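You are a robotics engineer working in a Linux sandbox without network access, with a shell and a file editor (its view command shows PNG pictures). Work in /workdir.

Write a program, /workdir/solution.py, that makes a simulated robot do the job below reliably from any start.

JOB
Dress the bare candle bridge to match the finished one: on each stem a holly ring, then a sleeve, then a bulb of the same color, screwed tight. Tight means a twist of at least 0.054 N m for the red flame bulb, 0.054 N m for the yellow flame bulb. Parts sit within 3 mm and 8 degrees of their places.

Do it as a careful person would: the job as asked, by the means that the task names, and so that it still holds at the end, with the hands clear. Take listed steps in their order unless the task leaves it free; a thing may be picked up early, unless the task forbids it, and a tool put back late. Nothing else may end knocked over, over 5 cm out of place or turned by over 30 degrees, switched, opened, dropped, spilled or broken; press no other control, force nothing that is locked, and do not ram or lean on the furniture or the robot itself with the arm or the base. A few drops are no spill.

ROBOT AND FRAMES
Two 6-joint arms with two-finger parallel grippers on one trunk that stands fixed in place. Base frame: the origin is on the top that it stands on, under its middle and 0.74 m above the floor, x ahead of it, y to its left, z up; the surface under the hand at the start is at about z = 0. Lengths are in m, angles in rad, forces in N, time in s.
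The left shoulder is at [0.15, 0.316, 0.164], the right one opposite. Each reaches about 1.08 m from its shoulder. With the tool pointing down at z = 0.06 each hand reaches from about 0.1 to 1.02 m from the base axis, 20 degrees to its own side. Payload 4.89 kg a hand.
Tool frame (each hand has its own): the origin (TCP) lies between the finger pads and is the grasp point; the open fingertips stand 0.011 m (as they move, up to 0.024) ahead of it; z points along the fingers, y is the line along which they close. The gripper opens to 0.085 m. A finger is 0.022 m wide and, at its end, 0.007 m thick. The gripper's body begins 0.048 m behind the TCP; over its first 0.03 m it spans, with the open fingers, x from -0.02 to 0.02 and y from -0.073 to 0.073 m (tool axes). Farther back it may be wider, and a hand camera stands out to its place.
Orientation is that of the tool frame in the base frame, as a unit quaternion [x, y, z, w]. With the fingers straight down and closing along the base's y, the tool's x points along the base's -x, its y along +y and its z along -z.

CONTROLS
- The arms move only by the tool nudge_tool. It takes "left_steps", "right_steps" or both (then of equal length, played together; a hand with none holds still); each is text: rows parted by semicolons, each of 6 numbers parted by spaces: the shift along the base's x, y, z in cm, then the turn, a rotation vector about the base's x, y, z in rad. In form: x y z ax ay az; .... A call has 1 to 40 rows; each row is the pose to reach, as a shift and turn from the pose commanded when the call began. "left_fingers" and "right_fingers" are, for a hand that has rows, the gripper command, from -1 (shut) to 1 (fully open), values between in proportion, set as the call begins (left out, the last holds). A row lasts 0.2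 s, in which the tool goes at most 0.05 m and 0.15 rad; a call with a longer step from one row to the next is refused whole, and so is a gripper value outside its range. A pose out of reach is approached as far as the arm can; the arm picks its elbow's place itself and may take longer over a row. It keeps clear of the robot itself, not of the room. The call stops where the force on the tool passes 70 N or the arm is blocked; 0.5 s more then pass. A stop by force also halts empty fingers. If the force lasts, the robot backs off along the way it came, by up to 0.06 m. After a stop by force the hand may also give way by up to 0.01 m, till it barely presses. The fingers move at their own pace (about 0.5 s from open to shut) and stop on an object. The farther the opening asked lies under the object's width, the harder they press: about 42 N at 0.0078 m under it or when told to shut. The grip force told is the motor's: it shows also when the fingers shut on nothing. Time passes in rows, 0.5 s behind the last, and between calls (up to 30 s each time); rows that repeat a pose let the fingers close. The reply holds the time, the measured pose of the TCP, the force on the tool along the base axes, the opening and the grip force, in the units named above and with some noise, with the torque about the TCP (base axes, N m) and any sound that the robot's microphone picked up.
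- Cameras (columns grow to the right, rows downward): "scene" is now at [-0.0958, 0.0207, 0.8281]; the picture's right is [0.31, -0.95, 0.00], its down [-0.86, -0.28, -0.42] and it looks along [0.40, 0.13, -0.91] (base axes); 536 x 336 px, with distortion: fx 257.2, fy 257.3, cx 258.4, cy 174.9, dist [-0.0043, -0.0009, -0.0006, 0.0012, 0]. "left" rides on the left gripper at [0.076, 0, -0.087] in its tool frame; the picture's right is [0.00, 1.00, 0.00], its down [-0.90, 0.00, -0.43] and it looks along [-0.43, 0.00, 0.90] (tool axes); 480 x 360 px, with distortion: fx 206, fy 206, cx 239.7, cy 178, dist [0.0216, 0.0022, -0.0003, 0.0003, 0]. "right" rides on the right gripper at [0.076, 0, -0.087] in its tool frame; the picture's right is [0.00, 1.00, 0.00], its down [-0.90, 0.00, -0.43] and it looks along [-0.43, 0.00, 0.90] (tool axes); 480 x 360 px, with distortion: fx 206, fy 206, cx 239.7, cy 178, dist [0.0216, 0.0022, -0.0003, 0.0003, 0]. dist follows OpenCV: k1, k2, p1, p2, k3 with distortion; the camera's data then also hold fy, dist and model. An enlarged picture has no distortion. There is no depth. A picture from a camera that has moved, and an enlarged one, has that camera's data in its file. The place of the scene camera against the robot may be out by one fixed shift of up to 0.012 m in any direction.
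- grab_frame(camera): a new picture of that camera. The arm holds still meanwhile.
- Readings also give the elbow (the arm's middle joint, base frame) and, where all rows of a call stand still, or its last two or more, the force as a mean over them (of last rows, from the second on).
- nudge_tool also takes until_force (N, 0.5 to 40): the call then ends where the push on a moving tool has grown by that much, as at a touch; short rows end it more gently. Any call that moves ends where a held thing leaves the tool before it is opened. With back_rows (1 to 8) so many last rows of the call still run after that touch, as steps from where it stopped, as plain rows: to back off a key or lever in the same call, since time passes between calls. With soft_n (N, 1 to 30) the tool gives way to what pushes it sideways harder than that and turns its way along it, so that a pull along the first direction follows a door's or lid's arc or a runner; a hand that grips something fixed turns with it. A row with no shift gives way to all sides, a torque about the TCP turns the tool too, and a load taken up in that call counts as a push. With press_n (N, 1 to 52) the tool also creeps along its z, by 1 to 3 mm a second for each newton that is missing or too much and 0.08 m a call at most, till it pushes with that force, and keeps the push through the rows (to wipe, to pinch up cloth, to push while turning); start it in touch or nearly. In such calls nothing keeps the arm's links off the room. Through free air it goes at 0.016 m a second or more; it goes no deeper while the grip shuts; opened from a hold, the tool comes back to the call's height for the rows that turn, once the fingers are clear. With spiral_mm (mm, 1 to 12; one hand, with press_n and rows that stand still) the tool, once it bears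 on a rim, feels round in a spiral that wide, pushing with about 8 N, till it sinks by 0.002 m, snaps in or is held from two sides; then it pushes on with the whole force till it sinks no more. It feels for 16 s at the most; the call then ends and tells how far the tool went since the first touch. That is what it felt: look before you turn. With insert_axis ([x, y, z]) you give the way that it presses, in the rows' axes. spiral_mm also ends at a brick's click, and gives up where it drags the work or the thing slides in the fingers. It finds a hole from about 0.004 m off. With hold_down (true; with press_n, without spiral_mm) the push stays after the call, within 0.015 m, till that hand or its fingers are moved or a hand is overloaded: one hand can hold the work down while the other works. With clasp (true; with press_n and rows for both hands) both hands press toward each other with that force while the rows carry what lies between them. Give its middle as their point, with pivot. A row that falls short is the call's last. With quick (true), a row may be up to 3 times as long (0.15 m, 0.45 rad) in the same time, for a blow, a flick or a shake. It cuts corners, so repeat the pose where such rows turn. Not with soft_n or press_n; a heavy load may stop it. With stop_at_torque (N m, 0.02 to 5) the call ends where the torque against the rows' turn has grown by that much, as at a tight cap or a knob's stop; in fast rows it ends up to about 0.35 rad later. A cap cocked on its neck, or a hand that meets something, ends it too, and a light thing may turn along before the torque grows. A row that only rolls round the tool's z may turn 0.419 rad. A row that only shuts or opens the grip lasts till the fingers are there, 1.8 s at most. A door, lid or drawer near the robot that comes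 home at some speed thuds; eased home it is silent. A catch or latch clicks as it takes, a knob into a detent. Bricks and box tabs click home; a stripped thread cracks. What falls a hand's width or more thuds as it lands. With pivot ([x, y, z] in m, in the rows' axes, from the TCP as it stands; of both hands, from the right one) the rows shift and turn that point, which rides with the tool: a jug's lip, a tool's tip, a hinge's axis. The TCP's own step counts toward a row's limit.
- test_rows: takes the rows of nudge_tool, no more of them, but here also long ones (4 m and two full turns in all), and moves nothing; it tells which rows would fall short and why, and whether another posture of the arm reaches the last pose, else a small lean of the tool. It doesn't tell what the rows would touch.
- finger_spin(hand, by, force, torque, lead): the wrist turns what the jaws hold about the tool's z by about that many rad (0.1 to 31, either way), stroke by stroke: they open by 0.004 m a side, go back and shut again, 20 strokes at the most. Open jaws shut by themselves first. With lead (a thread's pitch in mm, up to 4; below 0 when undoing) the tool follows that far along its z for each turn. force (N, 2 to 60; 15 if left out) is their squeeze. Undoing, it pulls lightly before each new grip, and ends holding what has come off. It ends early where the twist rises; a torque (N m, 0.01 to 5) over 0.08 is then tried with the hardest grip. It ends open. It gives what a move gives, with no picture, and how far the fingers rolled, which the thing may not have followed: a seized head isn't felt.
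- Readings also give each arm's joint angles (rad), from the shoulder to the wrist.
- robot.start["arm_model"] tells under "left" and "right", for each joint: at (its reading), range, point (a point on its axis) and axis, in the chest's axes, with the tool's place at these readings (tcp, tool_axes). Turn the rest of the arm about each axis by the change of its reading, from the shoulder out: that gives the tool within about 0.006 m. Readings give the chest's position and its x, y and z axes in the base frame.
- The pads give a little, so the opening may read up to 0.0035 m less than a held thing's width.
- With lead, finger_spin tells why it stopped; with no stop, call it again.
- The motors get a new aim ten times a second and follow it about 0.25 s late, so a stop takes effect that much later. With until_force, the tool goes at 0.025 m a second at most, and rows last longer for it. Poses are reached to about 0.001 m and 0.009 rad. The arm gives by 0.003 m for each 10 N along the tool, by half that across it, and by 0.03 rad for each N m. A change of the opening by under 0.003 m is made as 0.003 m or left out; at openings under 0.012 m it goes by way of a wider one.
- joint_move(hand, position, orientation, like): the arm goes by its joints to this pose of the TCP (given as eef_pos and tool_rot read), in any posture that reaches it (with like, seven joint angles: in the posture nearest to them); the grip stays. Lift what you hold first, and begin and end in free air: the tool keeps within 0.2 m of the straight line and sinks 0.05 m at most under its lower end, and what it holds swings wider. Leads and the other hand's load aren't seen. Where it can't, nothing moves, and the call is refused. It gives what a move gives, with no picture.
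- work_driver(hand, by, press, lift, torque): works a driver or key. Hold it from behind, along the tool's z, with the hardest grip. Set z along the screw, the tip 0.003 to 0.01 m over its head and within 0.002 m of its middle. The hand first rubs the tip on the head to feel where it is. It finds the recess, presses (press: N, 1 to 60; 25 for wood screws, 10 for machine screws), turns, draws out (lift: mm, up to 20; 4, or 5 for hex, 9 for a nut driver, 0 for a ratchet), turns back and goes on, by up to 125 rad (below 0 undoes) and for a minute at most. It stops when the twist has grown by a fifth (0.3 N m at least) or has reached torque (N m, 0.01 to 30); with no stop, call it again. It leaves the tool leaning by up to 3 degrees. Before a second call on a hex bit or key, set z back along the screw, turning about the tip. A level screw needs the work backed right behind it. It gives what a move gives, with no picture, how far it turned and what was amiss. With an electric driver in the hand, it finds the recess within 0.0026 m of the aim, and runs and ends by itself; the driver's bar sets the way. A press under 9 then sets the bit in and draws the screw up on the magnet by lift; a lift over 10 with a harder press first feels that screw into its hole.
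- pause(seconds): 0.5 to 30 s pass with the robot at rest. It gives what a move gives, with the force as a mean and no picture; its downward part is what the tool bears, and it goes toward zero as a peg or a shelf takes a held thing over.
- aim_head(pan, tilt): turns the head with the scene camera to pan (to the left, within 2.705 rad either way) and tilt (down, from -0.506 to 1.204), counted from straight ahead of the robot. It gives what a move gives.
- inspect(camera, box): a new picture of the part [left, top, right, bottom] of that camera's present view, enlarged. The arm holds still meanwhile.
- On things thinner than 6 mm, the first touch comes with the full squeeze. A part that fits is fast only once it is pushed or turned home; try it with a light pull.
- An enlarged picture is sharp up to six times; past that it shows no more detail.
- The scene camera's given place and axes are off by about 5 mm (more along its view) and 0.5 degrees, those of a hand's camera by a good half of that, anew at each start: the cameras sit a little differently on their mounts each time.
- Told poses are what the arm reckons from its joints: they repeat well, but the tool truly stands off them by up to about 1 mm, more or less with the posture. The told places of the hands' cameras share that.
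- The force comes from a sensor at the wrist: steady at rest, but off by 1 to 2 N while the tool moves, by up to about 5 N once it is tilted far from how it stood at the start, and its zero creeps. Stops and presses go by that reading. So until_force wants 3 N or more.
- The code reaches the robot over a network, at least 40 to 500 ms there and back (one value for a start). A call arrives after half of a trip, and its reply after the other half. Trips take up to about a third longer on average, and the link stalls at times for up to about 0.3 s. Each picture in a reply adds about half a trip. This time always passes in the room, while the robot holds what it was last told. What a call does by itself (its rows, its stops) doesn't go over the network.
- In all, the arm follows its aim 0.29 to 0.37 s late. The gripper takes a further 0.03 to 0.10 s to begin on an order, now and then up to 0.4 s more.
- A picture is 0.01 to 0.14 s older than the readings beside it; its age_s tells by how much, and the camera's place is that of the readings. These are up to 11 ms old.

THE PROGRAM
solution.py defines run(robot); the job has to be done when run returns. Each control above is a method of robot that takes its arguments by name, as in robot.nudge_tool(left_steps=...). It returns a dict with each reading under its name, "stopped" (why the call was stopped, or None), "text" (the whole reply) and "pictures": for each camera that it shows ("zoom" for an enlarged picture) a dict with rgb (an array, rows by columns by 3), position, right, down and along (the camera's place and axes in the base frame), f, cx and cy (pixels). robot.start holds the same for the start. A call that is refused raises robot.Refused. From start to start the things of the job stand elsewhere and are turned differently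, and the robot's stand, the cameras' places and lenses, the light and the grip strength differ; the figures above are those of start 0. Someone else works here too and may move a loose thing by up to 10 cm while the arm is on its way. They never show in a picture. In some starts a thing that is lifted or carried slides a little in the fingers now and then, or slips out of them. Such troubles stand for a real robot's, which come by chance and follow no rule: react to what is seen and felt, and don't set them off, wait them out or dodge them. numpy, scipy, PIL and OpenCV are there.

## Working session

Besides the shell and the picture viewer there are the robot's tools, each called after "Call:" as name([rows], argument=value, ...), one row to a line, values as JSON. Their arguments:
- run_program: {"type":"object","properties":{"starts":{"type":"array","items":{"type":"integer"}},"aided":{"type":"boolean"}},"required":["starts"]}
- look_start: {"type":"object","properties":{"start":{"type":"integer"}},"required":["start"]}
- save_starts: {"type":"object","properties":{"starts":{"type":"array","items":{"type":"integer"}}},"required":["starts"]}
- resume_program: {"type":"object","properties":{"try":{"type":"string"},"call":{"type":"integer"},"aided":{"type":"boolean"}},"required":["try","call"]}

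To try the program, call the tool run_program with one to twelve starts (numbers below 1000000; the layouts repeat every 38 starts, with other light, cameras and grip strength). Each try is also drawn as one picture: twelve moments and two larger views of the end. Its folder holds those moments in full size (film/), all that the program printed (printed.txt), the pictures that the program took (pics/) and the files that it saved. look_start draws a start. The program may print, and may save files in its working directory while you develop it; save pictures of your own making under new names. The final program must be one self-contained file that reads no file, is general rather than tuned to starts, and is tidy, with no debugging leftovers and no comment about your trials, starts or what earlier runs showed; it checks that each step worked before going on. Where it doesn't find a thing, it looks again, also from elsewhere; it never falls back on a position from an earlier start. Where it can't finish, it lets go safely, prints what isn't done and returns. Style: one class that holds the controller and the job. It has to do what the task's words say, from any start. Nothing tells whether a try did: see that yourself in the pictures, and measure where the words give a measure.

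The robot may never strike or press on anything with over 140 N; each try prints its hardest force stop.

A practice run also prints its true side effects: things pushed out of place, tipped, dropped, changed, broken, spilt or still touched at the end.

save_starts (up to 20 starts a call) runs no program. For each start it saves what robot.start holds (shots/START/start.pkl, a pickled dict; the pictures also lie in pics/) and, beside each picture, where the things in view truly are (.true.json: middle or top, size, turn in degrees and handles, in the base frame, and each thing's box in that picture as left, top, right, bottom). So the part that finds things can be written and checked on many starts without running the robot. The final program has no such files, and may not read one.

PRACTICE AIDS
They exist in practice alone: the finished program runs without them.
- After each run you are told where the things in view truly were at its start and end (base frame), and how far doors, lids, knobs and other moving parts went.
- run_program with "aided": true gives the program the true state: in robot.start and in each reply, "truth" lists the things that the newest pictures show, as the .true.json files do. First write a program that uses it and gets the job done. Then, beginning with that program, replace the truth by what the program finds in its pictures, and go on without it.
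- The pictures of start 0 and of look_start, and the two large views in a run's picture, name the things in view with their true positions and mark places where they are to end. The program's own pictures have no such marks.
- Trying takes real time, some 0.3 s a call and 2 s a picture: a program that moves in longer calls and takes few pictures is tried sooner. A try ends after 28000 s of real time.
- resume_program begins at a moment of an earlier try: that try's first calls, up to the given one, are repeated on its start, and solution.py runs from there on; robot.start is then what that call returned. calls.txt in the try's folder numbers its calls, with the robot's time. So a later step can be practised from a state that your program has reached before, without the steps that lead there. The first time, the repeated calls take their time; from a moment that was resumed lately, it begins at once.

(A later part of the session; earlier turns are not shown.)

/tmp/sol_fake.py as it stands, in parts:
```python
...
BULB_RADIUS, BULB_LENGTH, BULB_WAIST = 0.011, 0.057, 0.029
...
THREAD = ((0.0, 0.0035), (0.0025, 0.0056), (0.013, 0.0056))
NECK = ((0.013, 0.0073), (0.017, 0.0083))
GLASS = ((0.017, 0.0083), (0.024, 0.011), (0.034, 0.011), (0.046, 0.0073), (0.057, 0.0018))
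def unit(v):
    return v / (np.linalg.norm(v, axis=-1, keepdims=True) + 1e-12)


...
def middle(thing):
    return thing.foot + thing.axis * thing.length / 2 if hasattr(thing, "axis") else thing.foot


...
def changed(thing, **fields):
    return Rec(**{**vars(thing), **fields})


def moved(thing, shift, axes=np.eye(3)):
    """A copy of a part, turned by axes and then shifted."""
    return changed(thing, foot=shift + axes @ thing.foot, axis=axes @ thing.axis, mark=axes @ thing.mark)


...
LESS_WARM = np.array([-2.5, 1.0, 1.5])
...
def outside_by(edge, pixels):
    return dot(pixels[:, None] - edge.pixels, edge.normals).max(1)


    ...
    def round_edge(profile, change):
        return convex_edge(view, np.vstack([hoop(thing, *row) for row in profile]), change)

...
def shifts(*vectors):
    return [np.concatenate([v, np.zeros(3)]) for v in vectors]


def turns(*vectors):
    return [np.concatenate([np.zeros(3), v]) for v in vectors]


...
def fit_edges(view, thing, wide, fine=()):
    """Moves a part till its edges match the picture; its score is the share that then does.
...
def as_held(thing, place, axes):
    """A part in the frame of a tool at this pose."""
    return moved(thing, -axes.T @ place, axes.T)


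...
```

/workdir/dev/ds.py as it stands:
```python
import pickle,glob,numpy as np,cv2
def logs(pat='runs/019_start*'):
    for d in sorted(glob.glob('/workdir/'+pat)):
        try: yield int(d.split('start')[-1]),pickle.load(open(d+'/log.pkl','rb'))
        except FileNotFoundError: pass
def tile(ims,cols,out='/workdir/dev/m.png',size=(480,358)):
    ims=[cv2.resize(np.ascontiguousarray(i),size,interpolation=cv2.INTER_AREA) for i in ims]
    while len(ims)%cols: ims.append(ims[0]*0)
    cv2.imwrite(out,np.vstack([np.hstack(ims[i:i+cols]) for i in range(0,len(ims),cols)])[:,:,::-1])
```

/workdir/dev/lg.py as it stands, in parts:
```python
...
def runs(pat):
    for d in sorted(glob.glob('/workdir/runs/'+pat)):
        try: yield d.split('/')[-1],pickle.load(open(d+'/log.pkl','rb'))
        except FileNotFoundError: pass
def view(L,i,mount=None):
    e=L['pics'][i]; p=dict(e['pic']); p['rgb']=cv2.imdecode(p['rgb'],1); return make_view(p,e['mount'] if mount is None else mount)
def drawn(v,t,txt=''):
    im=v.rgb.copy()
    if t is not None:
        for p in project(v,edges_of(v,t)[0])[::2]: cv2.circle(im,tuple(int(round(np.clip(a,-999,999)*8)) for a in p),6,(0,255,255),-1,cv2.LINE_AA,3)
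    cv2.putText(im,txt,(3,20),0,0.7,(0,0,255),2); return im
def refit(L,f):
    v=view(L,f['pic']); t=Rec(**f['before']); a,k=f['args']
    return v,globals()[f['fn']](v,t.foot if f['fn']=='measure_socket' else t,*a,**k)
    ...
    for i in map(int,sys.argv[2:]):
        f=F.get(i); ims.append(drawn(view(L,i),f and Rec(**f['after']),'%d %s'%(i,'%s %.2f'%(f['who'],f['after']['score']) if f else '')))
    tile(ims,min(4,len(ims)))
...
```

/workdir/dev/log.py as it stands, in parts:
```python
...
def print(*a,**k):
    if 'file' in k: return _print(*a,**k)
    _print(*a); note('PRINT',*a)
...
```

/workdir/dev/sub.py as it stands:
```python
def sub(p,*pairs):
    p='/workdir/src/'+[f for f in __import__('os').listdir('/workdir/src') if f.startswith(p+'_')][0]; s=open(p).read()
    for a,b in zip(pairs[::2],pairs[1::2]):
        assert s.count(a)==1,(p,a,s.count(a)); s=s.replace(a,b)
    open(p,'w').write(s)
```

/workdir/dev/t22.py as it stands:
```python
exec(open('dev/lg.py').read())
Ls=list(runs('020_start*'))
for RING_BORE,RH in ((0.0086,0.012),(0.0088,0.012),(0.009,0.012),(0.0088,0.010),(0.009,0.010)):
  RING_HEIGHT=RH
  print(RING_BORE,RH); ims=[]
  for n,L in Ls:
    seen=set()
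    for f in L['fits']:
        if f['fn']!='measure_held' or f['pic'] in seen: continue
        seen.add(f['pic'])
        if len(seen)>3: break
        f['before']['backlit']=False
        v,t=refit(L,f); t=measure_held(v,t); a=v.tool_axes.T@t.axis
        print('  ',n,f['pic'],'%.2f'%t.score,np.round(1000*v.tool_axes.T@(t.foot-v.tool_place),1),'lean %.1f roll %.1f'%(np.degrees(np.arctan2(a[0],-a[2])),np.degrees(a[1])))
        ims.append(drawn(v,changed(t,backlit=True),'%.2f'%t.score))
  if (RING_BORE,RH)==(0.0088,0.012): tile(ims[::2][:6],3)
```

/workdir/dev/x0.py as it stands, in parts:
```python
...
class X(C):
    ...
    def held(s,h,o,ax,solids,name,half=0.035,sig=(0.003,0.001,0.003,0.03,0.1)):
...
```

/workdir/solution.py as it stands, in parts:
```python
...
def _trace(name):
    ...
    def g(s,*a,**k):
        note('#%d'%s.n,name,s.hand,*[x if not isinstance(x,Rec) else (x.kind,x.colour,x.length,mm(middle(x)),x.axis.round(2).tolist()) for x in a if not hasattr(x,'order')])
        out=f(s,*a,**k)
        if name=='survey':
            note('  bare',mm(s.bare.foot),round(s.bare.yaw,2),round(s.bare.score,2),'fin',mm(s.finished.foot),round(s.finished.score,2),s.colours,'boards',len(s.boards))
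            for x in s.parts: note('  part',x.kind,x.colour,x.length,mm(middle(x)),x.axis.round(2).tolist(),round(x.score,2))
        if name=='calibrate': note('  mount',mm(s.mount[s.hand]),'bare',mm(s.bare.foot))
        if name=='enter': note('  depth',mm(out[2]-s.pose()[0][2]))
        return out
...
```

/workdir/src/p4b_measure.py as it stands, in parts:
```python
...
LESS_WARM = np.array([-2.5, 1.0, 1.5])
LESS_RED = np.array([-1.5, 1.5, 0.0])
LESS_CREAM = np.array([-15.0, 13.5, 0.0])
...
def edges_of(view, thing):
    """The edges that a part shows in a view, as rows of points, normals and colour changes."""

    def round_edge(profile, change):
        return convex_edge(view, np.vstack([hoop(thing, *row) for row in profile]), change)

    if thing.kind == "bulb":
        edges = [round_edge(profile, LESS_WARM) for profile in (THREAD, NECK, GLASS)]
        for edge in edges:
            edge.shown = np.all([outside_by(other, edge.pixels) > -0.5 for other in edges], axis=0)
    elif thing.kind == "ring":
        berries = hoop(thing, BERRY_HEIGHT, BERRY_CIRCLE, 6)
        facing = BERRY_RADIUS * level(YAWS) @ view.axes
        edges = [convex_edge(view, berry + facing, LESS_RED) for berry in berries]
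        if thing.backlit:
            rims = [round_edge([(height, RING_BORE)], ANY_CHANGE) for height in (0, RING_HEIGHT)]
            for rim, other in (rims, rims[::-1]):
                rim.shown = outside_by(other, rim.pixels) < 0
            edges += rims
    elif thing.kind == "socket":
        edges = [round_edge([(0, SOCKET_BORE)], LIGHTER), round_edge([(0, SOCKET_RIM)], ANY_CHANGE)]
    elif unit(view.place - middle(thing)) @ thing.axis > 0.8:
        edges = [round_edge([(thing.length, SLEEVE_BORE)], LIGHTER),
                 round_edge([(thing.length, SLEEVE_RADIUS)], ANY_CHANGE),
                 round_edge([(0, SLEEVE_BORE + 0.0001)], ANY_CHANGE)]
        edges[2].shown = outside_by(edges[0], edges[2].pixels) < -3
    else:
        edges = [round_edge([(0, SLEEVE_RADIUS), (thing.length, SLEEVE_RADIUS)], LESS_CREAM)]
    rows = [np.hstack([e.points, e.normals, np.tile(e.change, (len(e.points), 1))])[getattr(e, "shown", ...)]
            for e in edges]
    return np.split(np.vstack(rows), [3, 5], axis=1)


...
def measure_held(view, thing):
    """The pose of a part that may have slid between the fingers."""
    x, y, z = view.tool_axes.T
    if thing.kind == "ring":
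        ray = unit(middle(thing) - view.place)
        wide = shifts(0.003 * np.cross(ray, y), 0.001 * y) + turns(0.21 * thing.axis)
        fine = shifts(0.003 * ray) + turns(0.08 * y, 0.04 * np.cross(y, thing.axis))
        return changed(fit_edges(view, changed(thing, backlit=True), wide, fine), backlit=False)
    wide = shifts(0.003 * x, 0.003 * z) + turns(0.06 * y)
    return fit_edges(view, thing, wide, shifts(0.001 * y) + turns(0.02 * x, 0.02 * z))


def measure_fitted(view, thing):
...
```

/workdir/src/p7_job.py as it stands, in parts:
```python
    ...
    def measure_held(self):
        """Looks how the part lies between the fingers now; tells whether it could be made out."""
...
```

```bash
cd /workdir; sed -i 's/round(s.bare.score,2)/round(getattr(s.bare,"score",9),2)/' dev/log.py; grep -n "bulb" runs/021_start0/log.txt | grep examine | head -1; awk '/examine .*bulb/{f=1} f' runs/021_start0/log.txt | cut -c1-215 | head -34; echo; awk '/examine .*bulb/{f=1} f' runs/021_start3/log.txt | cut -c1-215 | head -24
```

```text
124: 395.9 #189 examine left ('bulb', 'red', 0.057, [351.6, 11.4, 11.0], [-0.29, 0.96, 0.0])
 395.9 #189 examine left ('bulb', 'red', 0.057, [351.6, 11.4, 11.0], [-0.29, 0.96, 0.0])
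 400.1   fit examine bulb pic 77 score 0.83 at [351.2, 11.3, 9.4] dfoot [-0.3, -0.4, -1.7] daxis 0.2 z 0.002
 400.1 #192 pick left ('bulb', 'red', 0.057, [351.2, 11.3, 11.0], [-0.29, 0.96, 0.0])
 405.7   fit pick bulb pic 78 score 0.00 at [351.2, 11.3, 11.0] dfoot [0.0, 0.0, 0.0] daxis 0.0 z 0.002
 405.7 PRINT Trying again: the bulb is no longer where it was.
 405.7 #194 examine left ('bulb', 'red', 0.057, [283.6, -119.0, 11.0], [-0.08, -1.0, -0.01])
 412.7   fit examine bulb pic 80 score 0.85 at [282.6, -121.0, 8.9] dfoot [-0.8, 0.3, -2.0] daxis 0.6 z -0.001
 412.7 #197 pick left ('bulb', 'red', 0.057, [282.6, -121.0, 11.0], [-0.07, -1.0, -0.0])
 418.2   fit pick bulb pic 81 score 0.74 at [283.2, -119.6, 9.2] dfoot [0.8, 1.4, -1.0] daxis 1.6 z -0.028
 421.3   #200 pick p [282.7, -128.7, 39.7] F [0.0, -1.2, -0.4] Tz 0.01 gap 0.0333
 423.2   #201 pick p [283.0, -128.8, 27.0] F [0.0, -1.0, -0.6] Tz 0.02 gap 0.0333
 425.1   #202 set_fingers p [283.0, -128.8, 27.1] F [0.0, -0.7, -0.5] Tz 0.01 gap 0.0221
 428.5   fit measure_held bulb pic 82 score 0.45 at [283.1, -119.0, 82.6] dfoot [-0.2, -0.2, 5.5] daxis 3.8 z 0.036
 428.5   fit measure_held bulb pic 82 score 0.54 at [283.6, -116.3, 80.4] dfoot [-1.8, -0.4, 2.9] daxis 0.8 z 0.031
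 428.5   fit measure_held bulb pic 82 score 0.57 at [283.8, -115.5, 79.9] dfoot [-0.5, -0.4, 0.7] daxis 0.8 z 0.028
 428.5 #205 stand_in left 0
 428.5 #205 enter left 0
 437.1   fit measure_held bulb pic 83 score 0.58 at [248.8, 6.8, 162.9] dfoot [-0.9, 0.1, 2.2] daxis 1.0 z 1.000
 437.1   fit measure_held bulb pic 83 score 0.61 at [248.9, 6.8, 162.8] dfoot [-0.1, 0.0, 0.1] daxis 1.0 z 1.000
 437.1   fit locate_stem socket pic 84 score 0.79 at [248.3, 6.4, 96.0] dfoot [-0.0, 0.9, 0.0] daxis 0.0 z 1.000
 443.8   #211 enter p [242.7, -15.8, 133.8] F [-0.4, -2.4, 0.6] Tz 0.03 gap 0.0221 stopped in row 9 (left hand): the force on the tool changed by as much as was asked; the commanded pose now lies on the row's line
 443.8   depth 6.6
 445.7   #212 set_fingers p [242.7, -15.8, 133.8] F [-0.6, -2.8, -1.0] Tz 0.03 gap 0.0316 heard: thud
 447.6 #213 tighten left 0
 452.4   fit tighten bulb pic 85 score 0.15 at [246.3, 6.0, 116.4] dfoot [-2.5, -0.7, -4.1] daxis 1.1 z 1.000
 452.4 PRINT Trying again: the bulb does not stand in its socket.
 452.4 #215 survey left
 518.4 PRINT Traceback (most recent call last):
  File "solution.py", line 1646, in run
    try: e.run()
         ~~~~~^^
  File "solution.py", line 1581, in run
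    self.step()
    ~~~~~~~~~^^

 371.5 #190 examine right ('bulb', 'red', 0.057, [345.2, -290.5, 11.0], [0.67, -0.74, -0.01])
 378.0   fit examine bulb pic 77 score 0.61 at [344.8, -292.0, 7.1] dfoot [-0.1, 0.1, -3.9] daxis 0.4 z 0.002
 378.0 #193 pick right ('bulb', 'red', 0.057, [344.8, -292.0, 11.0], [0.68, -0.74, 0.0])
 384.9   fit pick bulb pic 78 score 0.78 at [343.7, -290.9, 8.6] dfoot [-1.0, 1.2, -1.5] daxis 1.7 z -0.028
 387.6   #196 pick p [350.0, -298.1, 39.4] F [-0.9, 0.0, 0.5] Tz -0.02 gap 0.032
 389.4   #197 pick p [350.5, -298.0, 27.1] F [-1.5, 0.0, 0.4] Tz -0.05 gap 0.032
 391.2   #198 set_fingers p [350.5, -298.0, 27.0] F [-1.2, -0.4, 0.6] Tz -0.06 gap 0.0212
 394.4   fit measure_held bulb pic 79 score 0.64 at [342.1, -289.0, 81.5] dfoot [-2.1, -0.1, 7.4] daxis 2.5 z 0.012
 394.4   fit measure_held bulb pic 79 score 0.66 at [341.1, -287.9, 80.1] dfoot [-0.8, -0.0, 2.0] daxis 0.7 z 0.018
 394.4   fit measure_held bulb pic 79 score 0.51 at [340.4, -287.3, 79.0] dfoot [-0.3, 0.4, 1.7] daxis 1.2 z 0.032
 394.4 #201 stand_in right 0
 394.4 #201 enter right 0
 403.0   fit measure_held bulb pic 80 score 0.62 at [337.0, -173.1, 163.1] dfoot [0.2, -0.9, 2.1] daxis 1.7 z 1.000
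 403.0   fit measure_held bulb pic 80 score 0.57 at [335.2, -166.2, 154.9] dfoot [-4.4, -0.0, 10.2] daxis 1.2 z 1.000
 403.0   fit measure_held bulb pic 80 score 0.56 at [334.9, -165.2, 153.4] dfoot [-1.1, -0.1, 1.3] daxis 1.1 z 1.000
 403.0   fit locate_stem socket pic 81 score 0.82 at [336.7, -174.8, 96.0] dfoot [-1.0, 0.4, 0.0] daxis 0.0 z 1.000
 409.0   #207 enter p [344.9, -206.5, 140.6] F [-2.5, -1.3, 2.1] Tz -0.35 gap 0.0212
 409.0   depth 9.9
 410.8   #208 set_fingers p [344.9, -206.5, 140.6] F [-2.4, -1.8, 1.8] Tz -0.34 gap 0.0324
 412.6 #209 tighten right 0
 417.9   fit tighten bulb pic 82 score 0.17 at [333.6, -173.7, 121.6] dfoot [-3.1, 0.3, 1.2] daxis 1.7 z 1.000
 417.9 PRINT Trying again: the bulb does not stand in its socket.
 417.9 #211 survey right
 451.4 PRINT Traceback (most recent call last):
```

```bash
cd /workdir; awk '/stand_in/{f=1} f' runs/021_start4/log.txt | grep -v "examine\|pick" | cut -c1-260 | head -90; grep -v Bulb /tmp/fake.txt | uniq -c | tail -32
```

```text
 507.8 #219 stand_in right 0
 507.8 #219 enter right 0
 514.7   fit measure_held bulb pic 85 score 0.68 at [193.5, -58.7, 164.0] dfoot [-0.3, 0.0, 0.4] daxis 1.0 z 1.000
 514.7   fit locate_stem socket pic 86 score 0.80 at [193.5, -58.4, 96.0] dfoot [0.4, 1.1, 0.0] daxis 0.0 z 1.000
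 522.1   #225 enter p [202.3, -74.4, 125.3] F [-0.1, -0.6, 2.1] Tz 0.0 gap 0.0219 stopped in row 7 (right hand): the force on the tool changed by as much as was asked; the commanded pose now lies on the row's lin
 522.1   depth 5.3
 524.1   #226 set_fingers p [203.2, -74.3, 125.2] F [-0.3, -0.9, 1.1] Tz -0.05 gap 0.0315
 526.1 #227 tighten right 0
 532.2   fit tighten bulb pic 87 score 0.59 at [193.2, -60.2, 119.9] dfoot [0.1, -1.5, -0.6] daxis 1.0 z 1.000
 536.5   #230 tighten p [193.3, -58.7, 134.5] F [-0.5, 0.2, -0.5] Tz 0.03 gap 0.0315
 574.7   #231 tighten p [193.1, -59.8, 129.9] F [-0.6, -0.1, -0.5] Tz 0.01 gap 0.0321 fingers rolled: 10.001 strokes: 5
 619.8   #232 tighten p [193.0, -60.2, 126.8] F [-0.2, -0.2, -0.3] Tz 0.0 gap 0.0324 fingers rolled: 8.744 strokes: 6 stopped: the twist at the wrist rose to the torque asked for
 621.5   #233 roll p [193.0, -60.3, 126.8] F [-0.3, 0.0, -0.5] Tz 0.0 gap 0.0324
 624.0   #234 set_fingers p [193.0, -60.2, 126.9] F [-0.5, -0.3, -0.3] Tz 0.0 gap 0.0216
 625.6   #235 roll p [193.0, -60.2, 126.8] F [-0.2, 0.1, -0.3] Tz 0.08 gap 0.0216
 627.2   #236 roll p [193.0, -60.2, 126.8] F [-0.1, 0.0, -0.2] Tz 0.1 gap 0.0216
 628.9   #237 roll p [193.0, -60.2, 126.8] F [-0.2, 0.2, -0.3] Tz 0.1 gap 0.0216
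 630.5   #238 roll p [193.0, -60.2, 126.8] F [0.4, 0.1, -0.2] Tz 0.25 gap 0.0216
 632.5   #239 set_fingers p [193.0, -60.2, 126.8] F [0.3, 0.1, -0.2] Tz 0.0 gap 0.0324
 634.2   fit tighten bulb pic 88 score 0.52 at [193.4, -60.5, 111.4] dfoot [0.2, -2.3, -1.6] daxis 0.9 z 1.000
 634.2 PRINT Bulb 1: twist 0.250 N m, -1.6 mm from its seat.
 655.5   #249 set_fingers p [332.7, -141.2, 27.2] F [1.2, 1.3, 0.0] Tz 0.04 gap 0.0219
 659.0   fit measure_held bulb pic 92 score 0.70 at [325.8, -147.5, 84.8] dfoot [-0.5, 0.1, 1.3] daxis 0.7 z -0.021
 659.0 #252 stand_in right 1
 659.0 #252 enter right 1
 666.1   fit measure_held bulb pic 93 score 0.66 at [277.0, -44.0, 209.9] dfoot [0.1, 0.0, -0.1] daxis 1.0 z 1.000
 666.1   fit locate_stem socket pic 94 score 0.78 at [276.5, -44.1, 142.0] dfoot [-0.7, -1.1, 0.0] daxis 0.0 z 1.000
 673.6   #258 enter p [288.2, -56.0, 172.4] F [-0.1, 0.1, 1.8] Tz 0.1 gap 0.0219 stopped in row 8 (right hand): the force on the tool changed by as much as was asked; the commanded pose now lies on the row's lin
 673.6   depth 6.5
 675.6   #259 set_fingers p [289.3, -56.8, 172.3] F [0.0, -0.2, 0.6] Tz 0.04 gap 0.0315
 677.6 #260 tighten right 1
 682.8   fit tighten bulb pic 95 score 0.66 at [275.8, -45.8, 166.9] dfoot [-0.1, -1.8, 0.4] daxis 1.2 z 1.000
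 687.0   #263 tighten p [277.2, -44.0, 180.0] F [-0.5, -0.4, -0.1] Tz 0.02 gap 0.0315
 725.7   #264 tighten p [276.5, -44.7, 175.3] F [-0.8, -0.5, -0.4] Tz 0.01 gap 0.0324 fingers rolled: 10.001 strokes: 5
 770.0   #265 tighten p [276.6, -44.2, 171.7] F [-0.9, -0.2, -0.3] Tz 0.0 gap 0.0324 fingers rolled: 8.43 strokes: 6 stopped: the twist at the wrist rose to the torque asked for
 771.5   #266 roll p [276.6, -44.2, 171.7] F [-0.8, -0.5, -1.0] Tz 0.01 gap 0.0324
 774.1   #267 set_fingers p [276.6, -44.2, 171.8] F [-0.9, -0.4, -0.3] Tz 0.01 gap 0.0219
 775.7   #268 roll p [276.6, -44.2, 171.8] F [-0.3, -0.1, 0.0] Tz 0.09 gap 0.0219
 777.3   #269 roll p [276.6, -44.2, 171.8] F [-0.6, -0.5, 0.0] Tz 0.08 gap 0.0219
 778.9   #270 roll p [276.7, -44.2, 171.8] F [-0.4, -0.1, -0.1] Tz 0.1 gap 0.0219
 780.5   #271 roll p [276.7, -44.2, 171.7] F [-0.6, -0.3, -0.3] Tz 0.07 gap 0.0219
 782.2   #272 roll p [276.7, -44.2, 171.7] F [-0.4, -0.3, -0.3] Tz 0.16 gap 0.0216
 784.2   #273 set_fingers p [276.7, -44.2, 171.7] F [-0.4, -0.5, -0.2] Tz -0.01 gap 0.0324
 786.0   fit tighten bulb pic 96 score 0.53 at [275.4, -45.5, 159.2] dfoot [-1.0, -1.5, 0.2] daxis 0.4 z 1.000
 786.0 PRINT Bulb 2: twist 0.150 N m, +0.2 mm from its seat.
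 805.5   #283 set_fingers p [377.7, -304.7, 26.6] F [-1.8, -0.8, 0.6] Tz -0.04 gap 0.0219
 809.1   fit measure_held bulb pic 100 score 0.67 at [378.3, -299.1, 84.3] dfoot [-0.7, -0.4, 1.6] daxis 0.7 z -0.019
 809.1   fit measure_held bulb pic 100 score 0.69 at [378.3, -299.0, 84.3] dfoot [-0.1, 0.0, 0.1] daxis 0.6 z -0.020
 809.1 #286 stand_in right 2
 809.1 #286 enter right 2
 817.1   fit measure_held bulb pic 101 score 0.72 at [360.8, -29.1, 164.4] dfoot [-0.5, 0.1, 0.4] daxis 1.1 z 1.000
 817.1   fit locate_stem socket pic 102 score 0.73 at [359.6, -28.0, 96.0] dfoot [-0.5, 0.8, 0.0] daxis 0.0 z 1.000
 824.1   #292 enter p [368.7, -43.0, 125.0] F [-0.4, -0.8, 2.4] Tz -0.04 gap 0.0219 stopped in row 7 (right hand): the force on the tool changed by as much as was asked; the commanded pose now lies on the row's lin
 824.1   depth 5.3
 826.1   #293 set_fingers p [368.7, -43.0, 125.0] F [-0.2, -1.2, 1.8] Tz -0.04 gap 0.0315
 828.1 #294 tighten right 2
 833.9   fit tighten bulb pic 103 score 0.69 at [361.0, -28.8, 117.4] dfoot [1.5, -1.0, -3.1] daxis 0.4 z 1.000
 838.1   #297 tighten p [359.6, -28.3, 134.4] F [-1.0, -0.3, -0.2] Tz 0.02 gap 0.0315
 877.2   #298 tighten p [359.6, -28.9, 130.7] F [-0.8, -0.5, -0.2] Tz 0.0 gap 0.0324 fingers rolled: 10.001 strokes: 5
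 920.7   #299 tighten p [359.8, -29.3, 127.3] F [-0.9, 0.1, 0.2] Tz 0.0 gap 0.0324 fingers rolled: 8.639 strokes: 6 stopped: the twist at the wrist rose to the torque asked for
 922.4   #300 roll p [359.8, -29.3, 127.3] F [-1.0, -0.1, -0.1] Tz -0.01 gap 0.0324
 924.9   #301 set_fingers p [359.8, -29.3, 127.4] F [-1.0, -0.3, 0.3] Tz -0.02 gap 0.0216
 926.5   #302 roll p [359.8, -29.3, 127.4] F [-1.1, -0.5, -0.1] Tz 0.09 gap 0.0216
 928.1   #303 roll p [359.8, -29.3, 127.4] F [-0.8, -0.6, -0.4] Tz 0.08 gap 0.0216
 929.7   #304 roll p [359.8, -29.3, 127.4] F [-1.4, -0.1, 0.0] Tz 0.09 gap 0.0216
 931.5   #305 roll p [359.8, -29.2, 127.4] F [-1.1, -0.4, 0.4] Tz 0.08 gap 0.0216
 933.0   #306 roll p [359.8, -29.2, 127.3] F [-0.9, -0.3, 0.0] Tz 0.11 gap 0.0216
 935.1   #307 set_fingers p [359.8, -29.2, 127.3] F [-1.2, 0.1, -0.1] Tz -0.01 gap 0.0324
 936.9   fit tighten bulb pic 104 score 0.78 at [361.3, -28.6, 108.4] dfoot [1.3, -1.2, -4.5] daxis 1.6 z 1.000
 936.9 PRINT Bulb 3: twist 0.120 N m, -4.5 mm from its seat.
 946.0 END cpu 26.114325713
      1 == 15 cpu 345 robot 1038 pics 208 picks 34
      1 == 16 cpu 7 robot 520 pics 105 picks 10
      1 == 17 cpu 6 robot 487 pics 100 picks 9
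      1 == 18 cpu 6 robot 488 pics 105 picks 10
      1 == 19 cpu 6 robot 482 pics 100 picks 9
      1 == 20 cpu 5 robot 497 pics 100 picks 9
      1 == 21 cpu 7 robot 530 pics 105 picks 10
      1 == 22 cpu 7 robot 490 pics 100 picks 9
      8 Trying again: no sleeve that is still needed was found within reach.
      1 Not done: the sleeve on stem 3.
      1 Not done: the bulb on stem 1.
      1 Not done: the bulb on stem 2.
      1 Not done: the bulb on stem 3.
      1 == 23 cpu 7 robot 732 pics 144 picks 6
      1 == 24 cpu 7 robot 489 pics 100 picks 9
      1 == 25 cpu 5 robot 485 pics 100 picks 9
      1 == 26 cpu 6 robot 484 pics 100 picks 9
      1 == 27 cpu 6 robot 491 pics 100 picks 9
      1 == 28 cpu 6 robot 460 pics 100 picks 9
      1 == 29 cpu 6 robot 523 pics 105 picks 10
      1 == 30 cpu 6 robot 480 pics 100 picks 9
      1 == 31 cpu 5 robot 490 pics 100 picks 9
      8 Trying again: no bulb that is still needed was found within reach.
      1 Not done: the bulb on stem 3.
      1 == 32 cpu 8 robot 655 pics 162 picks 8
      1 == 33 cpu 11 robot 542 pics 105 picks 10
      1 == 34 cpu 6 robot 494 pics 100 picks 9
      8 Trying again: no bulb that is still needed was found within reach.
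      1 Not done: the bulb on stem 3.
      1 == 35 cpu 8 robot 679 pics 167 picks 9
      1 == 36 cpu 5 robot 485 pics 100 picks 9
      1 == 37 cpu 6 robot 519 pics 105 picks 10
```

```bash
cd /workdir; cat > dev/t24.py <<'E'
exec(open('dev/lg.py').read())
ims=[]
for pat,pics in (('021_start0',(81,82,83)),('021_start3',(78,79,80)),('021_start4',(85,87,88))):
    (n,L),=runs(pat); F={f['pic']:f for f in L['fits']}
    for i in pics: ims.append(drawn(view(L,i),Rec(**F[i]['after']),'%s %d %.2f'%(n[-1],i,F[i]['after']['score'])))
tile(ims,3,size=(560,418))
E
python3 dev/t24.py
```

```text
(no output)
```

View /workdir/dev/m.png

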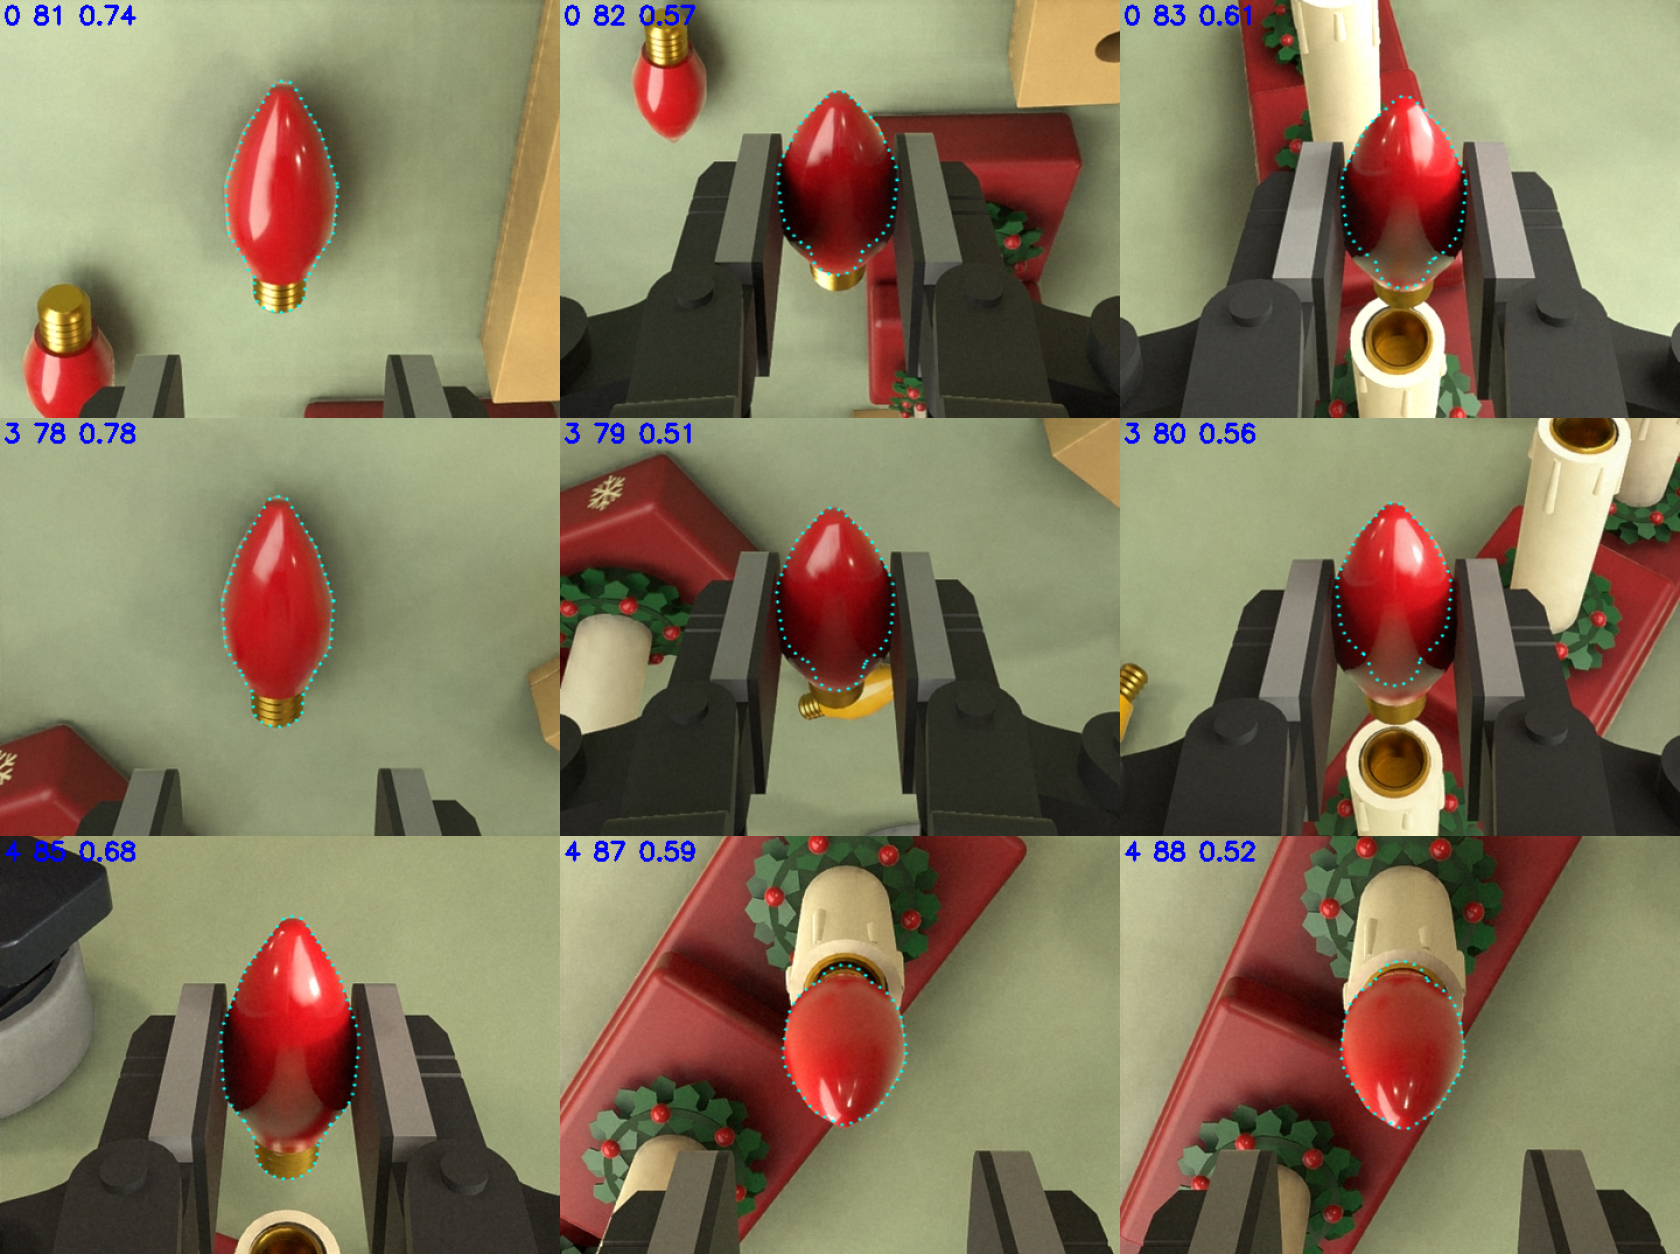

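```bash
cd /workdir; sed -i 's/backlit/gripped/g' src/*.py dev/t22.py; python3 - <<'E'
exec(open('/workdir/dev/sub.py').read())
sub('p4b','LESS_RED = ','LESS_GOLD = np.array([0.0, -2.0, 2.0])\nLESS_RED = ',
'''        edges = [round_edge(profile, LESS_WARM) for profile in (THREAD, NECK, GLASS)]
        for edge in edges:
            edge.shown = np.all([outside_by(other, edge.pixels) > -0.5 for other in edges], axis=0)
''','''        edges = [round_edge(THREAD, LESS_GOLD), round_edge(NECK, LESS_WARM), round_edge(GLASS, LESS_WARM)]
        for edge in edges:
            edge.shown = np.all([outside_by(other, edge.pixels) > -0.5 for other in edges], axis=0)
        if thing.gripped:
            # The lower glass mirrors the fingers, so the thread counts twice in its place.
            edges[2].shown &= (edges[2].points - thing.foot) @ thing.axis > BULB_WAIST + 0.004
            edges[1] = edges[0]
''','''    x, y, z = view.tool_axes.T
    if thing.kind == "ring":
        ray = unit(middle(thing) - view.place)
        wide = shifts(0.003 * np.cross(ray, y), 0.001 * y) + turns(0.21 * thing.axis)
        fine = shifts(0.003 * ray) + turns(0.08 * y, 0.04 * np.cross(y, thing.axis))
        return changed(fit_edges(view, changed(thing, gripped=True), wide, fine), gripped=False)
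    wide = shifts(0.003 * x, 0.003 * z) + turns(0.06 * y)
    return fit_edges(view, thing, wide, shifts(0.001 * y) + turns(0.02 * x, 0.02 * z))
''','''    x, y, z = view.tool_axes.T
    ray = unit(middle(thing) - view.place)
    if thing.kind == "ring":
        wide = shifts(0.003 * np.cross(ray, y), 0.001 * y) + turns(0.21 * thing.axis)
        fine = shifts(0.003 * ray) + turns(0.08 * y, 0.04 * np.cross(y, thing.axis))
    else:
        wide = shifts(0.003 * x, 0.003 * z) + turns(0.06 * y)
        fine = shifts(0.001 * y) + turns(0.02 * x, 0.02 * z)
    return changed(fit_edges(view, changed(thing, gripped=True), wide, fine), gripped=False)
''')
s=open('/workdir/dev/lg.py').read()
s=s.replace("t=Rec(**f['before'])","t=Rec(**{'gripped':False,**f['before']})").replace("Rec(**f['after'])","Rec(**{'gripped':False,**f['after']})")
open('/workdir/dev/lg.py','w').write(s)
E
cat > dev/t25.py <<'E'
exec(open('dev/lg.py').read())
kind=sys.argv[2]; ims=[]
for n,L in runs(sys.argv[1]):
    seen=set(); held=None
    for f in L['fits']:
        if f['who']=='pick': held=None
        if f['fn']!='measure_held' or f['pic'] in seen or f['before']['kind']!=kind: continue
        seen.add(f['pic']); v=view(L,f['pic'])
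        if held is None: held=as_held(Rec(**{'gripped':False,**f['before']}),v.tool_place,v.tool_axes)
        t=t0=moved(held,v.tool_place,v.tool_axes)
        for _ in range(3):
            g,t=t,measure_held(v,t)
            if np.linalg.norm(t.foot-g.foot)<0.0015: break
        a=v.tool_axes.T@t.axis; a0=held.axis
        print(n,f['pic'],t.colour,'%.2f'%t.score,'dfoot',np.round(1000*v.tool_axes.T@(t.foot-t0.foot),1),'dlean %.1f roll %.1f'%(np.degrees(np.arctan2(a[0],-a[2])-np.arctan2(a0[0],-a0[2])),np.degrees(a[1])))
        ims.append(drawn(v,changed(t,gripped=True),'%s %d %.2f'%(n[4:],f['pic'],t.score)))
tile(ims[:12],4,size=(400,300))
E
python3 dev/t25.py '021*' bulb;  python3 dev/t25.py '021_start[03]' sleeve
```

```text
021_start0 82 red 0.70 dfoot [ 1.2 -0.7  0.1] dlean -2.1 roll 0.0
021_start0 83 red 0.74 dfoot [ 1.2 -0.7  0.1] dlean -2.1 roll 0.0
021_start3 79 red 0.71 dfoot [ 0.9 -0.2 -1.8] dlean -0.4 roll -0.3
021_start3 80 red 0.83 dfoot [ 0.1 -0.1  2.6] dlean -0.5 roll -0.3
021_start4 84 red 0.77 dfoot [ 0.2 -0.1  0.8] dlean -2.1 roll 0.6
021_start4 85 red 0.87 dfoot [-0.1 -0.   1.2] dlean -1.8 roll 0.5
021_start4 92 yellow 0.75 dfoot [0.6 0.1 0.2] dlean -0.5 roll 0.1
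021_start4 93 yellow 0.74 dfoot [ 1.8  0.1 -1. ] dlean -1.2 roll 0.2
021_start4 100 red 0.85 dfoot [ 0.7 -0.3  0.3] dlean -1.6 roll 0.4
021_start4 101 red 0.89 dfoot [ 0.4 -0.2  0.5] dlean -1.4 roll 0.3
021_start0 58 None 0.73 dfoot [ 0.4  0.4 -0.6] dlean -0.1 roll -0.1
021_start0 59 None 0.79 dfoot [ 0.5  0.4 -0.7] dlean -0.1 roll -0.1
021_start0 65 None 0.78 dfoot [ 0.5  0.  -0.7] dlean 0.2 roll -0.1
021_start0 66 None 0.92 dfoot [ 0.5 -0.  -0.8] dlean 0.3 roll -0.1
021_start0 72 None 0.81 dfoot [ 0.5  0.6 -0.5] dlean -0.0 roll -0.3
021_start0 73 None 0.76 dfoot [ 0.6  0.7 -0.5] dlean -0.0 roll -0.3
021_start3 58 None 0.87 dfoot [ 0.8 -0.3 -0.4] dlean 0.0 roll 0.3
021_start3 59 None 0.91 dfoot [ 0.9 -0.1 -3.5] dlean 0.5 roll 0.1
021_start3 65 None 0.85 dfoot [ 1.  -0.2 -0.5] dlean 0.2 roll 0.1
021_start3 66 None 0.92 dfoot [ 1.1 -0.2 -0.6] dlean 0.3 roll 0.1
021_start3 72 None 0.80 dfoot [ 0.3  0.  -0.9] dlean 0.1 roll 0.0
021_start3 73 None 0.87 dfoot [ 0.3 -0.1 -0.9] dlean 0.1 roll 0.1
```

```bash
cd /workdir; grep -h "fit slip_on" runs/021_*/log.txt | awk '{print $4,$8,$14,$15,$16}' | sort | tr '\n' ';'; echo; grep -h "fit locate_stem" runs/021_*/log.txt | awk '{print $8}' | sort | tr '\n' ' '; echo; grep -h "  depth" runs/021_*/log.txt | awk '{print $3}' | tr '\n' ' '; echo; grep -h "#.* slip_on p" runs/021_start[04]/log.txt | cut -c1-90 | head -24; sed -n '/examine.*sleeve.*0.085/,/slip_on/p' runs/021_start4/log.txt | cut -c1-190 | head -40
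```

```text
ring 0.94 [-0.1, 0.4, -0.5];ring 0.97 [-0.1, -0.0, -1.0];ring 0.97 [0.3, 0.1, -0.2];ring 0.99 [-0.0, -0.7, -0.0];ring 0.99 [0.4, 0.1, 0.7];ring 1.00 [-0.0, -0.3, -0.2];ring 1.00 [-0.6, -0.6, 0.2];ring 1.00 [-0.7, 0.1, 0.0];ring 1.00 [0.1, -0.3, -0.0];ring 1.00 [0.1, -0.4, -0.1];ring 1.00 [0.4, 0.4, 0.4];sleeve 0.82 [-0.6, -0.0, 1.8];sleeve 0.83 [0.5, 0.2, 1.6];sleeve 0.84 [0.1, -0.6, 1.7];sleeve 0.84 [0.1, 0.7, 0.5];sleeve 0.85 [-0.3, 0.3, 1.5];sleeve 0.85 [0.4, 0.3, 1.7];sleeve 0.86 [0.7, -0.1, 0.9];sleeve 0.87 [-0.5, -0.1, 1.9];sleeve 0.89 [0.0, 1.3, 0.8];
0.60 0.60 0.65 0.70 0.72 0.73 0.73 0.75 0.76 0.77 0.77 0.78 0.78 0.78 0.78 0.79 0.80 0.81 0.82 0.82 0.83 0.84 0.90 0.91 0.99 
10.2 9.8 10.2 10.4 10.2 9.9 6.6 9.8 10.1 9.7 9.7 9.9 9.7 9.5 9.6 9.9 9.5 10.1 10.1 9.2 9.2 10.1 5.3 6.5 5.3 
 176.4   #75 slip_on p [250.8, 0.1, 56.9] F [-0.8, -1.8, -0.2] Tz -0.1 gap 0.05
 178.9   #76 slip_on p [249.9, 0.3, 48.3] F [0.0, -1.2, 0.1] Tz -0.03 gap 0.05 stopped in 
 219.8   #97 slip_on p [259.6, 182.8, 56.3] F [0.5, 1.7, 0.7] Tz 0.07 gap 0.049
 221.9   #98 slip_on p [259.5, 182.8, 48.0] F [0.6, 1.4, 1.3] Tz 0.06 gap 0.049 stopped in
 265.4   #119 slip_on p [247.3, 85.8, 78.4] F [-0.2, -0.7, -0.4] Tz 0.04 gap 0.049
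 268.0   #120 slip_on p [246.7, 85.9, 68.7] F [-0.4, -0.2, 0.2] Tz 0.0 gap 0.049 stopped i
 307.2   #141 slip_on p [247.7, 2.7, 96.9] F [0.1, -1.6, -0.5] Tz 0.02 gap 0.0231
 309.4   #142 slip_on p [247.8, 3.7, 90.3] F [-0.2, -1.4, 0.0] Tz -0.01 gap 0.0231 stopped
 348.0   #163 slip_on p [257.7, 175.2, 97.5] F [0.3, -0.8, 0.9] Tz -0.05 gap 0.0231
 350.0   #164 slip_on p [258.3, 175.5, 89.8] F [-0.2, -1.2, 1.8] Tz -0.1 gap 0.0231 stoppe
 390.3   #185 slip_on p [250.4, 87.6, 143.4] F [-0.5, -0.8, -1.9] Tz 0.0 gap 0.0231
 392.4   #186 slip_on p [250.3, 87.8, 135.2] F [0.2, -1.4, -0.1] Tz 0.09 gap 0.0231 stoppe
 191.7   #75 slip_on p [188.6, -63.3, 56.0] F [-1.3, 2.1, -1.5] Tz -0.1 gap 0.0483
 194.1   #76 slip_on p [188.5, -63.1, 49.1] F [-0.6, 2.0, -1.1] Tz -0.1 gap 0.0483 stopped
 237.5   #97 slip_on p [365.7, -30.4, 56.0] F [-2.0, 0.2, 2.2] Tz -0.13 gap 0.0492
 240.0   #98 slip_on p [365.5, -30.1, 48.1] F [-2.4, -0.4, 2.4] Tz -0.16 gap 0.0492 stoppe
 284.6   #119 slip_on p [282.4, -45.3, 77.5] F [-2.2, -0.6, 1.7] Tz -0.11 gap 0.0495
 287.0   #120 slip_on p [282.7, -44.4, 68.3] F [-1.6, -0.7, 2.5] Tz -0.1 gap 0.0495 stoppe
 329.8   #141 slip_on p [193.2, -57.9, 97.5] F [-1.3, -1.3, -1.8] Tz 0.17 gap 0.0228
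 331.9   #142 slip_on p [193.5, -57.2, 90.5] F [-1.7, -1.7, -1.6] Tz 0.22 gap 0.0228 stopp
 375.3   #163 slip_on p [361.8, -27.5, 96.8] F [-1.8, -1.6, 0.2] Tz 0.02 gap 0.0228
 377.5   #164 slip_on p [362.0, -28.1, 89.8] F [-2.1, -1.4, 0.9] Tz 0.05 gap 0.0228 stoppe
 478.9   #204 slip_on p [279.2, -42.3, 142.7] F [2.4, 1.4, -1.4] Tz -0.01 gap 0.0228
 481.4   #205 slip_on p [278.7, -42.4, 135.0] F [2.4, 1.5, -0.9] Tz -0.01 gap 0.0228 stopp
 440.1 #186 examine right ('sleeve', None, 0.085, [255.1, 315.4, 45.8], [-0.0, -0.0, 1.0])
 445.5   fit examine sleeve pic 75 score 0.98 at [258.7, 313.3, 44.8] dfoot [0.1, 0.3, 2.3] daxis 0.0 z 1.000
 445.5 #189 pick right ('sleeve', None, 0.085, [258.8, 313.2, 42.5], [0.0, 0.0, 1.0])
 450.8   fit pick sleeve pic 76 score 0.99 at [258.6, 313.5, 44.2] dfoot [-0.1, 0.4, 1.7] daxis 0.1 z 1.000
 454.3   #192 pick p [262.1, 314.0, 90.3] F [1.3, 1.4, -0.7] Tz 0.14 gap 0.0327
 456.1   #193 pick p [261.1, 315.1, 79.1] F [1.5, 1.5, -0.8] Tz 0.16 gap 0.0327
 458.5   #194 set_fingers p [261.2, 315.1, 79.3] F [1.5, 1.8, -1.0] Tz 0.17 gap 0.0228
 462.0   fit measure_held sleeve pic 77 score 0.42 at [258.4, 314.0, 117.0] dfoot [-0.5, 0.7, 0.2] daxis 0.6 z 1.000
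 462.0 #197 slip_on right 1
```

```bash
cd /workdir; sed -n '/^ 38[0-9].*examine/,/^ 440/p' runs/021_start4/log.txt | cut -c1-170; python3 dev/lg.py 021_start4 70 71 72 73 74 77 78 93
```

```text
(no output)
```

View /workdir/dev/m.png

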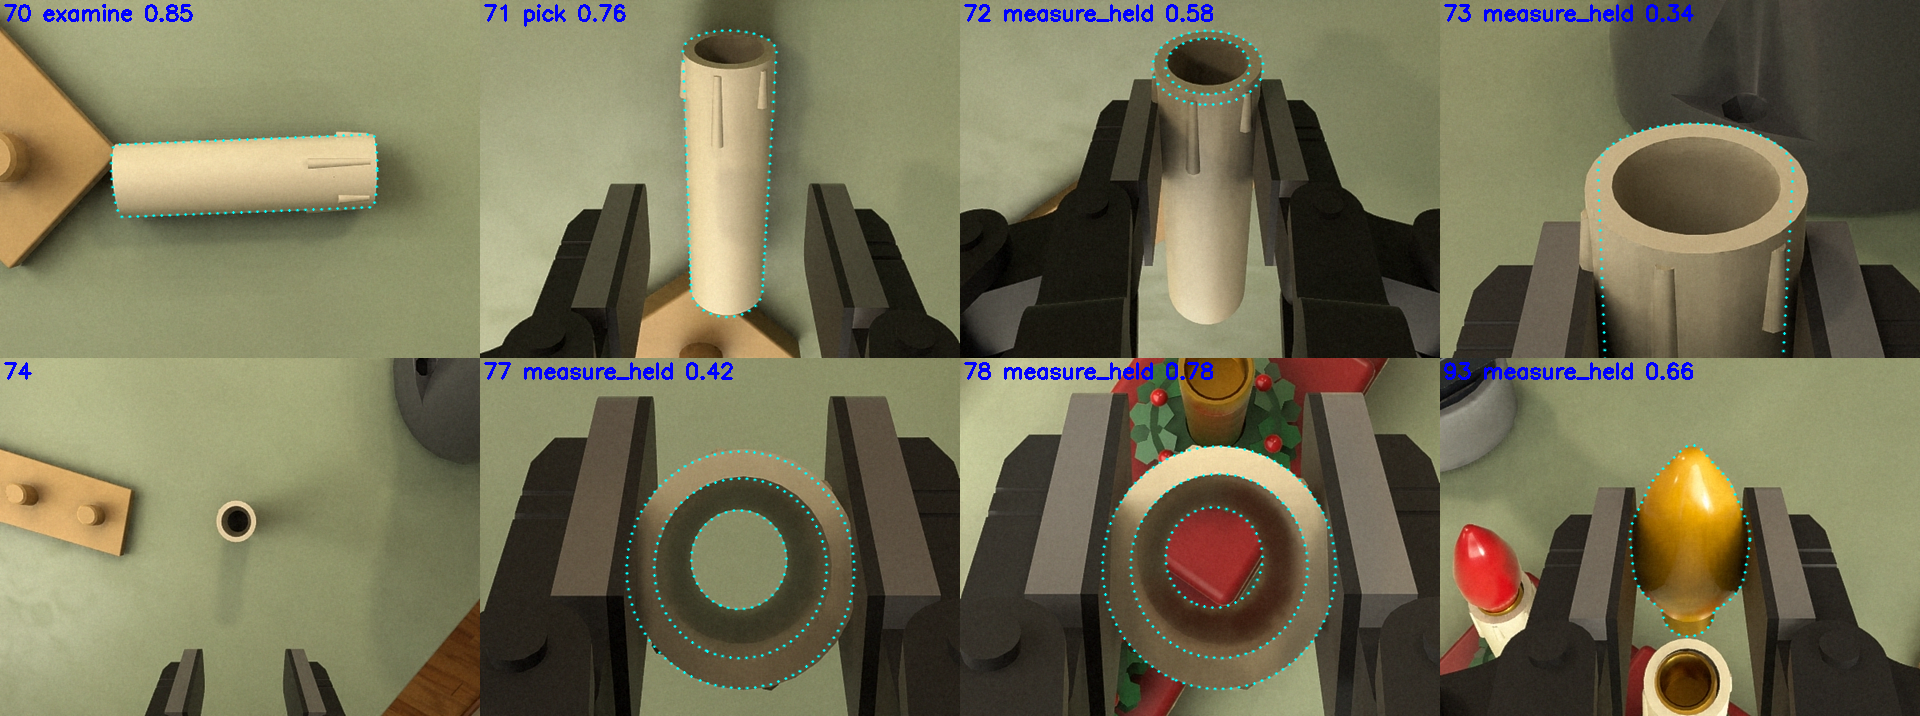

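```bash
cd /workdir; cat > dev/t26.py <<'E'
exec(open('dev/lg.py').read())
F=[(L,f) for n,L in runs('021*') for f in L['fits'] if f['before']['kind']=='sleeve' and f['who'] in('measure_held','slip_on','pick') and f['before']['axis'][2]>0.9]
for SLEEVE_BORE,SLEEVE_RADIUS in ((0.0088,0.0116),(0.0089,0.0117),(0.009,0.0117),(0.009,0.0118),(0.009,0.012),(0.0089,0.0118)):
    R={}
    for L,f in F:
        v,t=refit(L,f); R.setdefault(f['who'],[]).append((t.score,1000*(t.foot-f['before']['foot'])[2]))
    print(SLEEVE_BORE,SLEEVE_RADIUS,{k:(np.round(np.mean(r,0),2).tolist(),round(min(x[0] for x in r),2)) for k,r in R.items()})
E
sed -i 's/round_edge(\[(0, SLEEVE_BORE + 0.0001)\]/round_edge([(0, SLEEVE_BORE)]/' src/p4b_measure.py; python3 dev/t26.py
```

```text
0.0088 0.0116 {'pick': ([0.98, 1.51], np.float64(0.97)), 'measure_held': ([0.69, 0.09], np.float64(0.3)), 'slip_on': ([0.84, 1.39], np.float64(0.81))}
0.0089 0.0117 {'pick': ([0.98, 0.1], np.float64(0.96)), 'measure_held': ([0.71, -1.01], np.float64(0.33)), 'slip_on': ([0.85, 0.02], np.float64(0.81))}
0.009 0.0117 {'pick': ([0.78, -0.22], np.float64(0.7)), 'measure_held': ([0.62, -1.24], np.float64(0.33)), 'slip_on': ([0.61, -0.12], np.float64(0.56))}
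0.009 0.0118 {'pick': ([0.97, -1.27], np.float64(0.94)), 'measure_held': ([0.71, -1.95], np.float64(0.31)), 'slip_on': ([0.83, -1.32], np.float64(0.8))}
0.009 0.012 {'pick': ([0.98, -2.88], np.float64(0.97)), 'measure_held': ([0.7, -2.88], np.float64(0.31)), 'slip_on': ([0.84, -3.15], np.float64(0.8))}
0.0089 0.0118 {'pick': ([0.98, -0.75], np.float64(0.97)), 'measure_held': ([0.7, -1.57], np.float64(0.31)), 'slip_on': ([0.84, -0.9], np.float64(0.8))}
```

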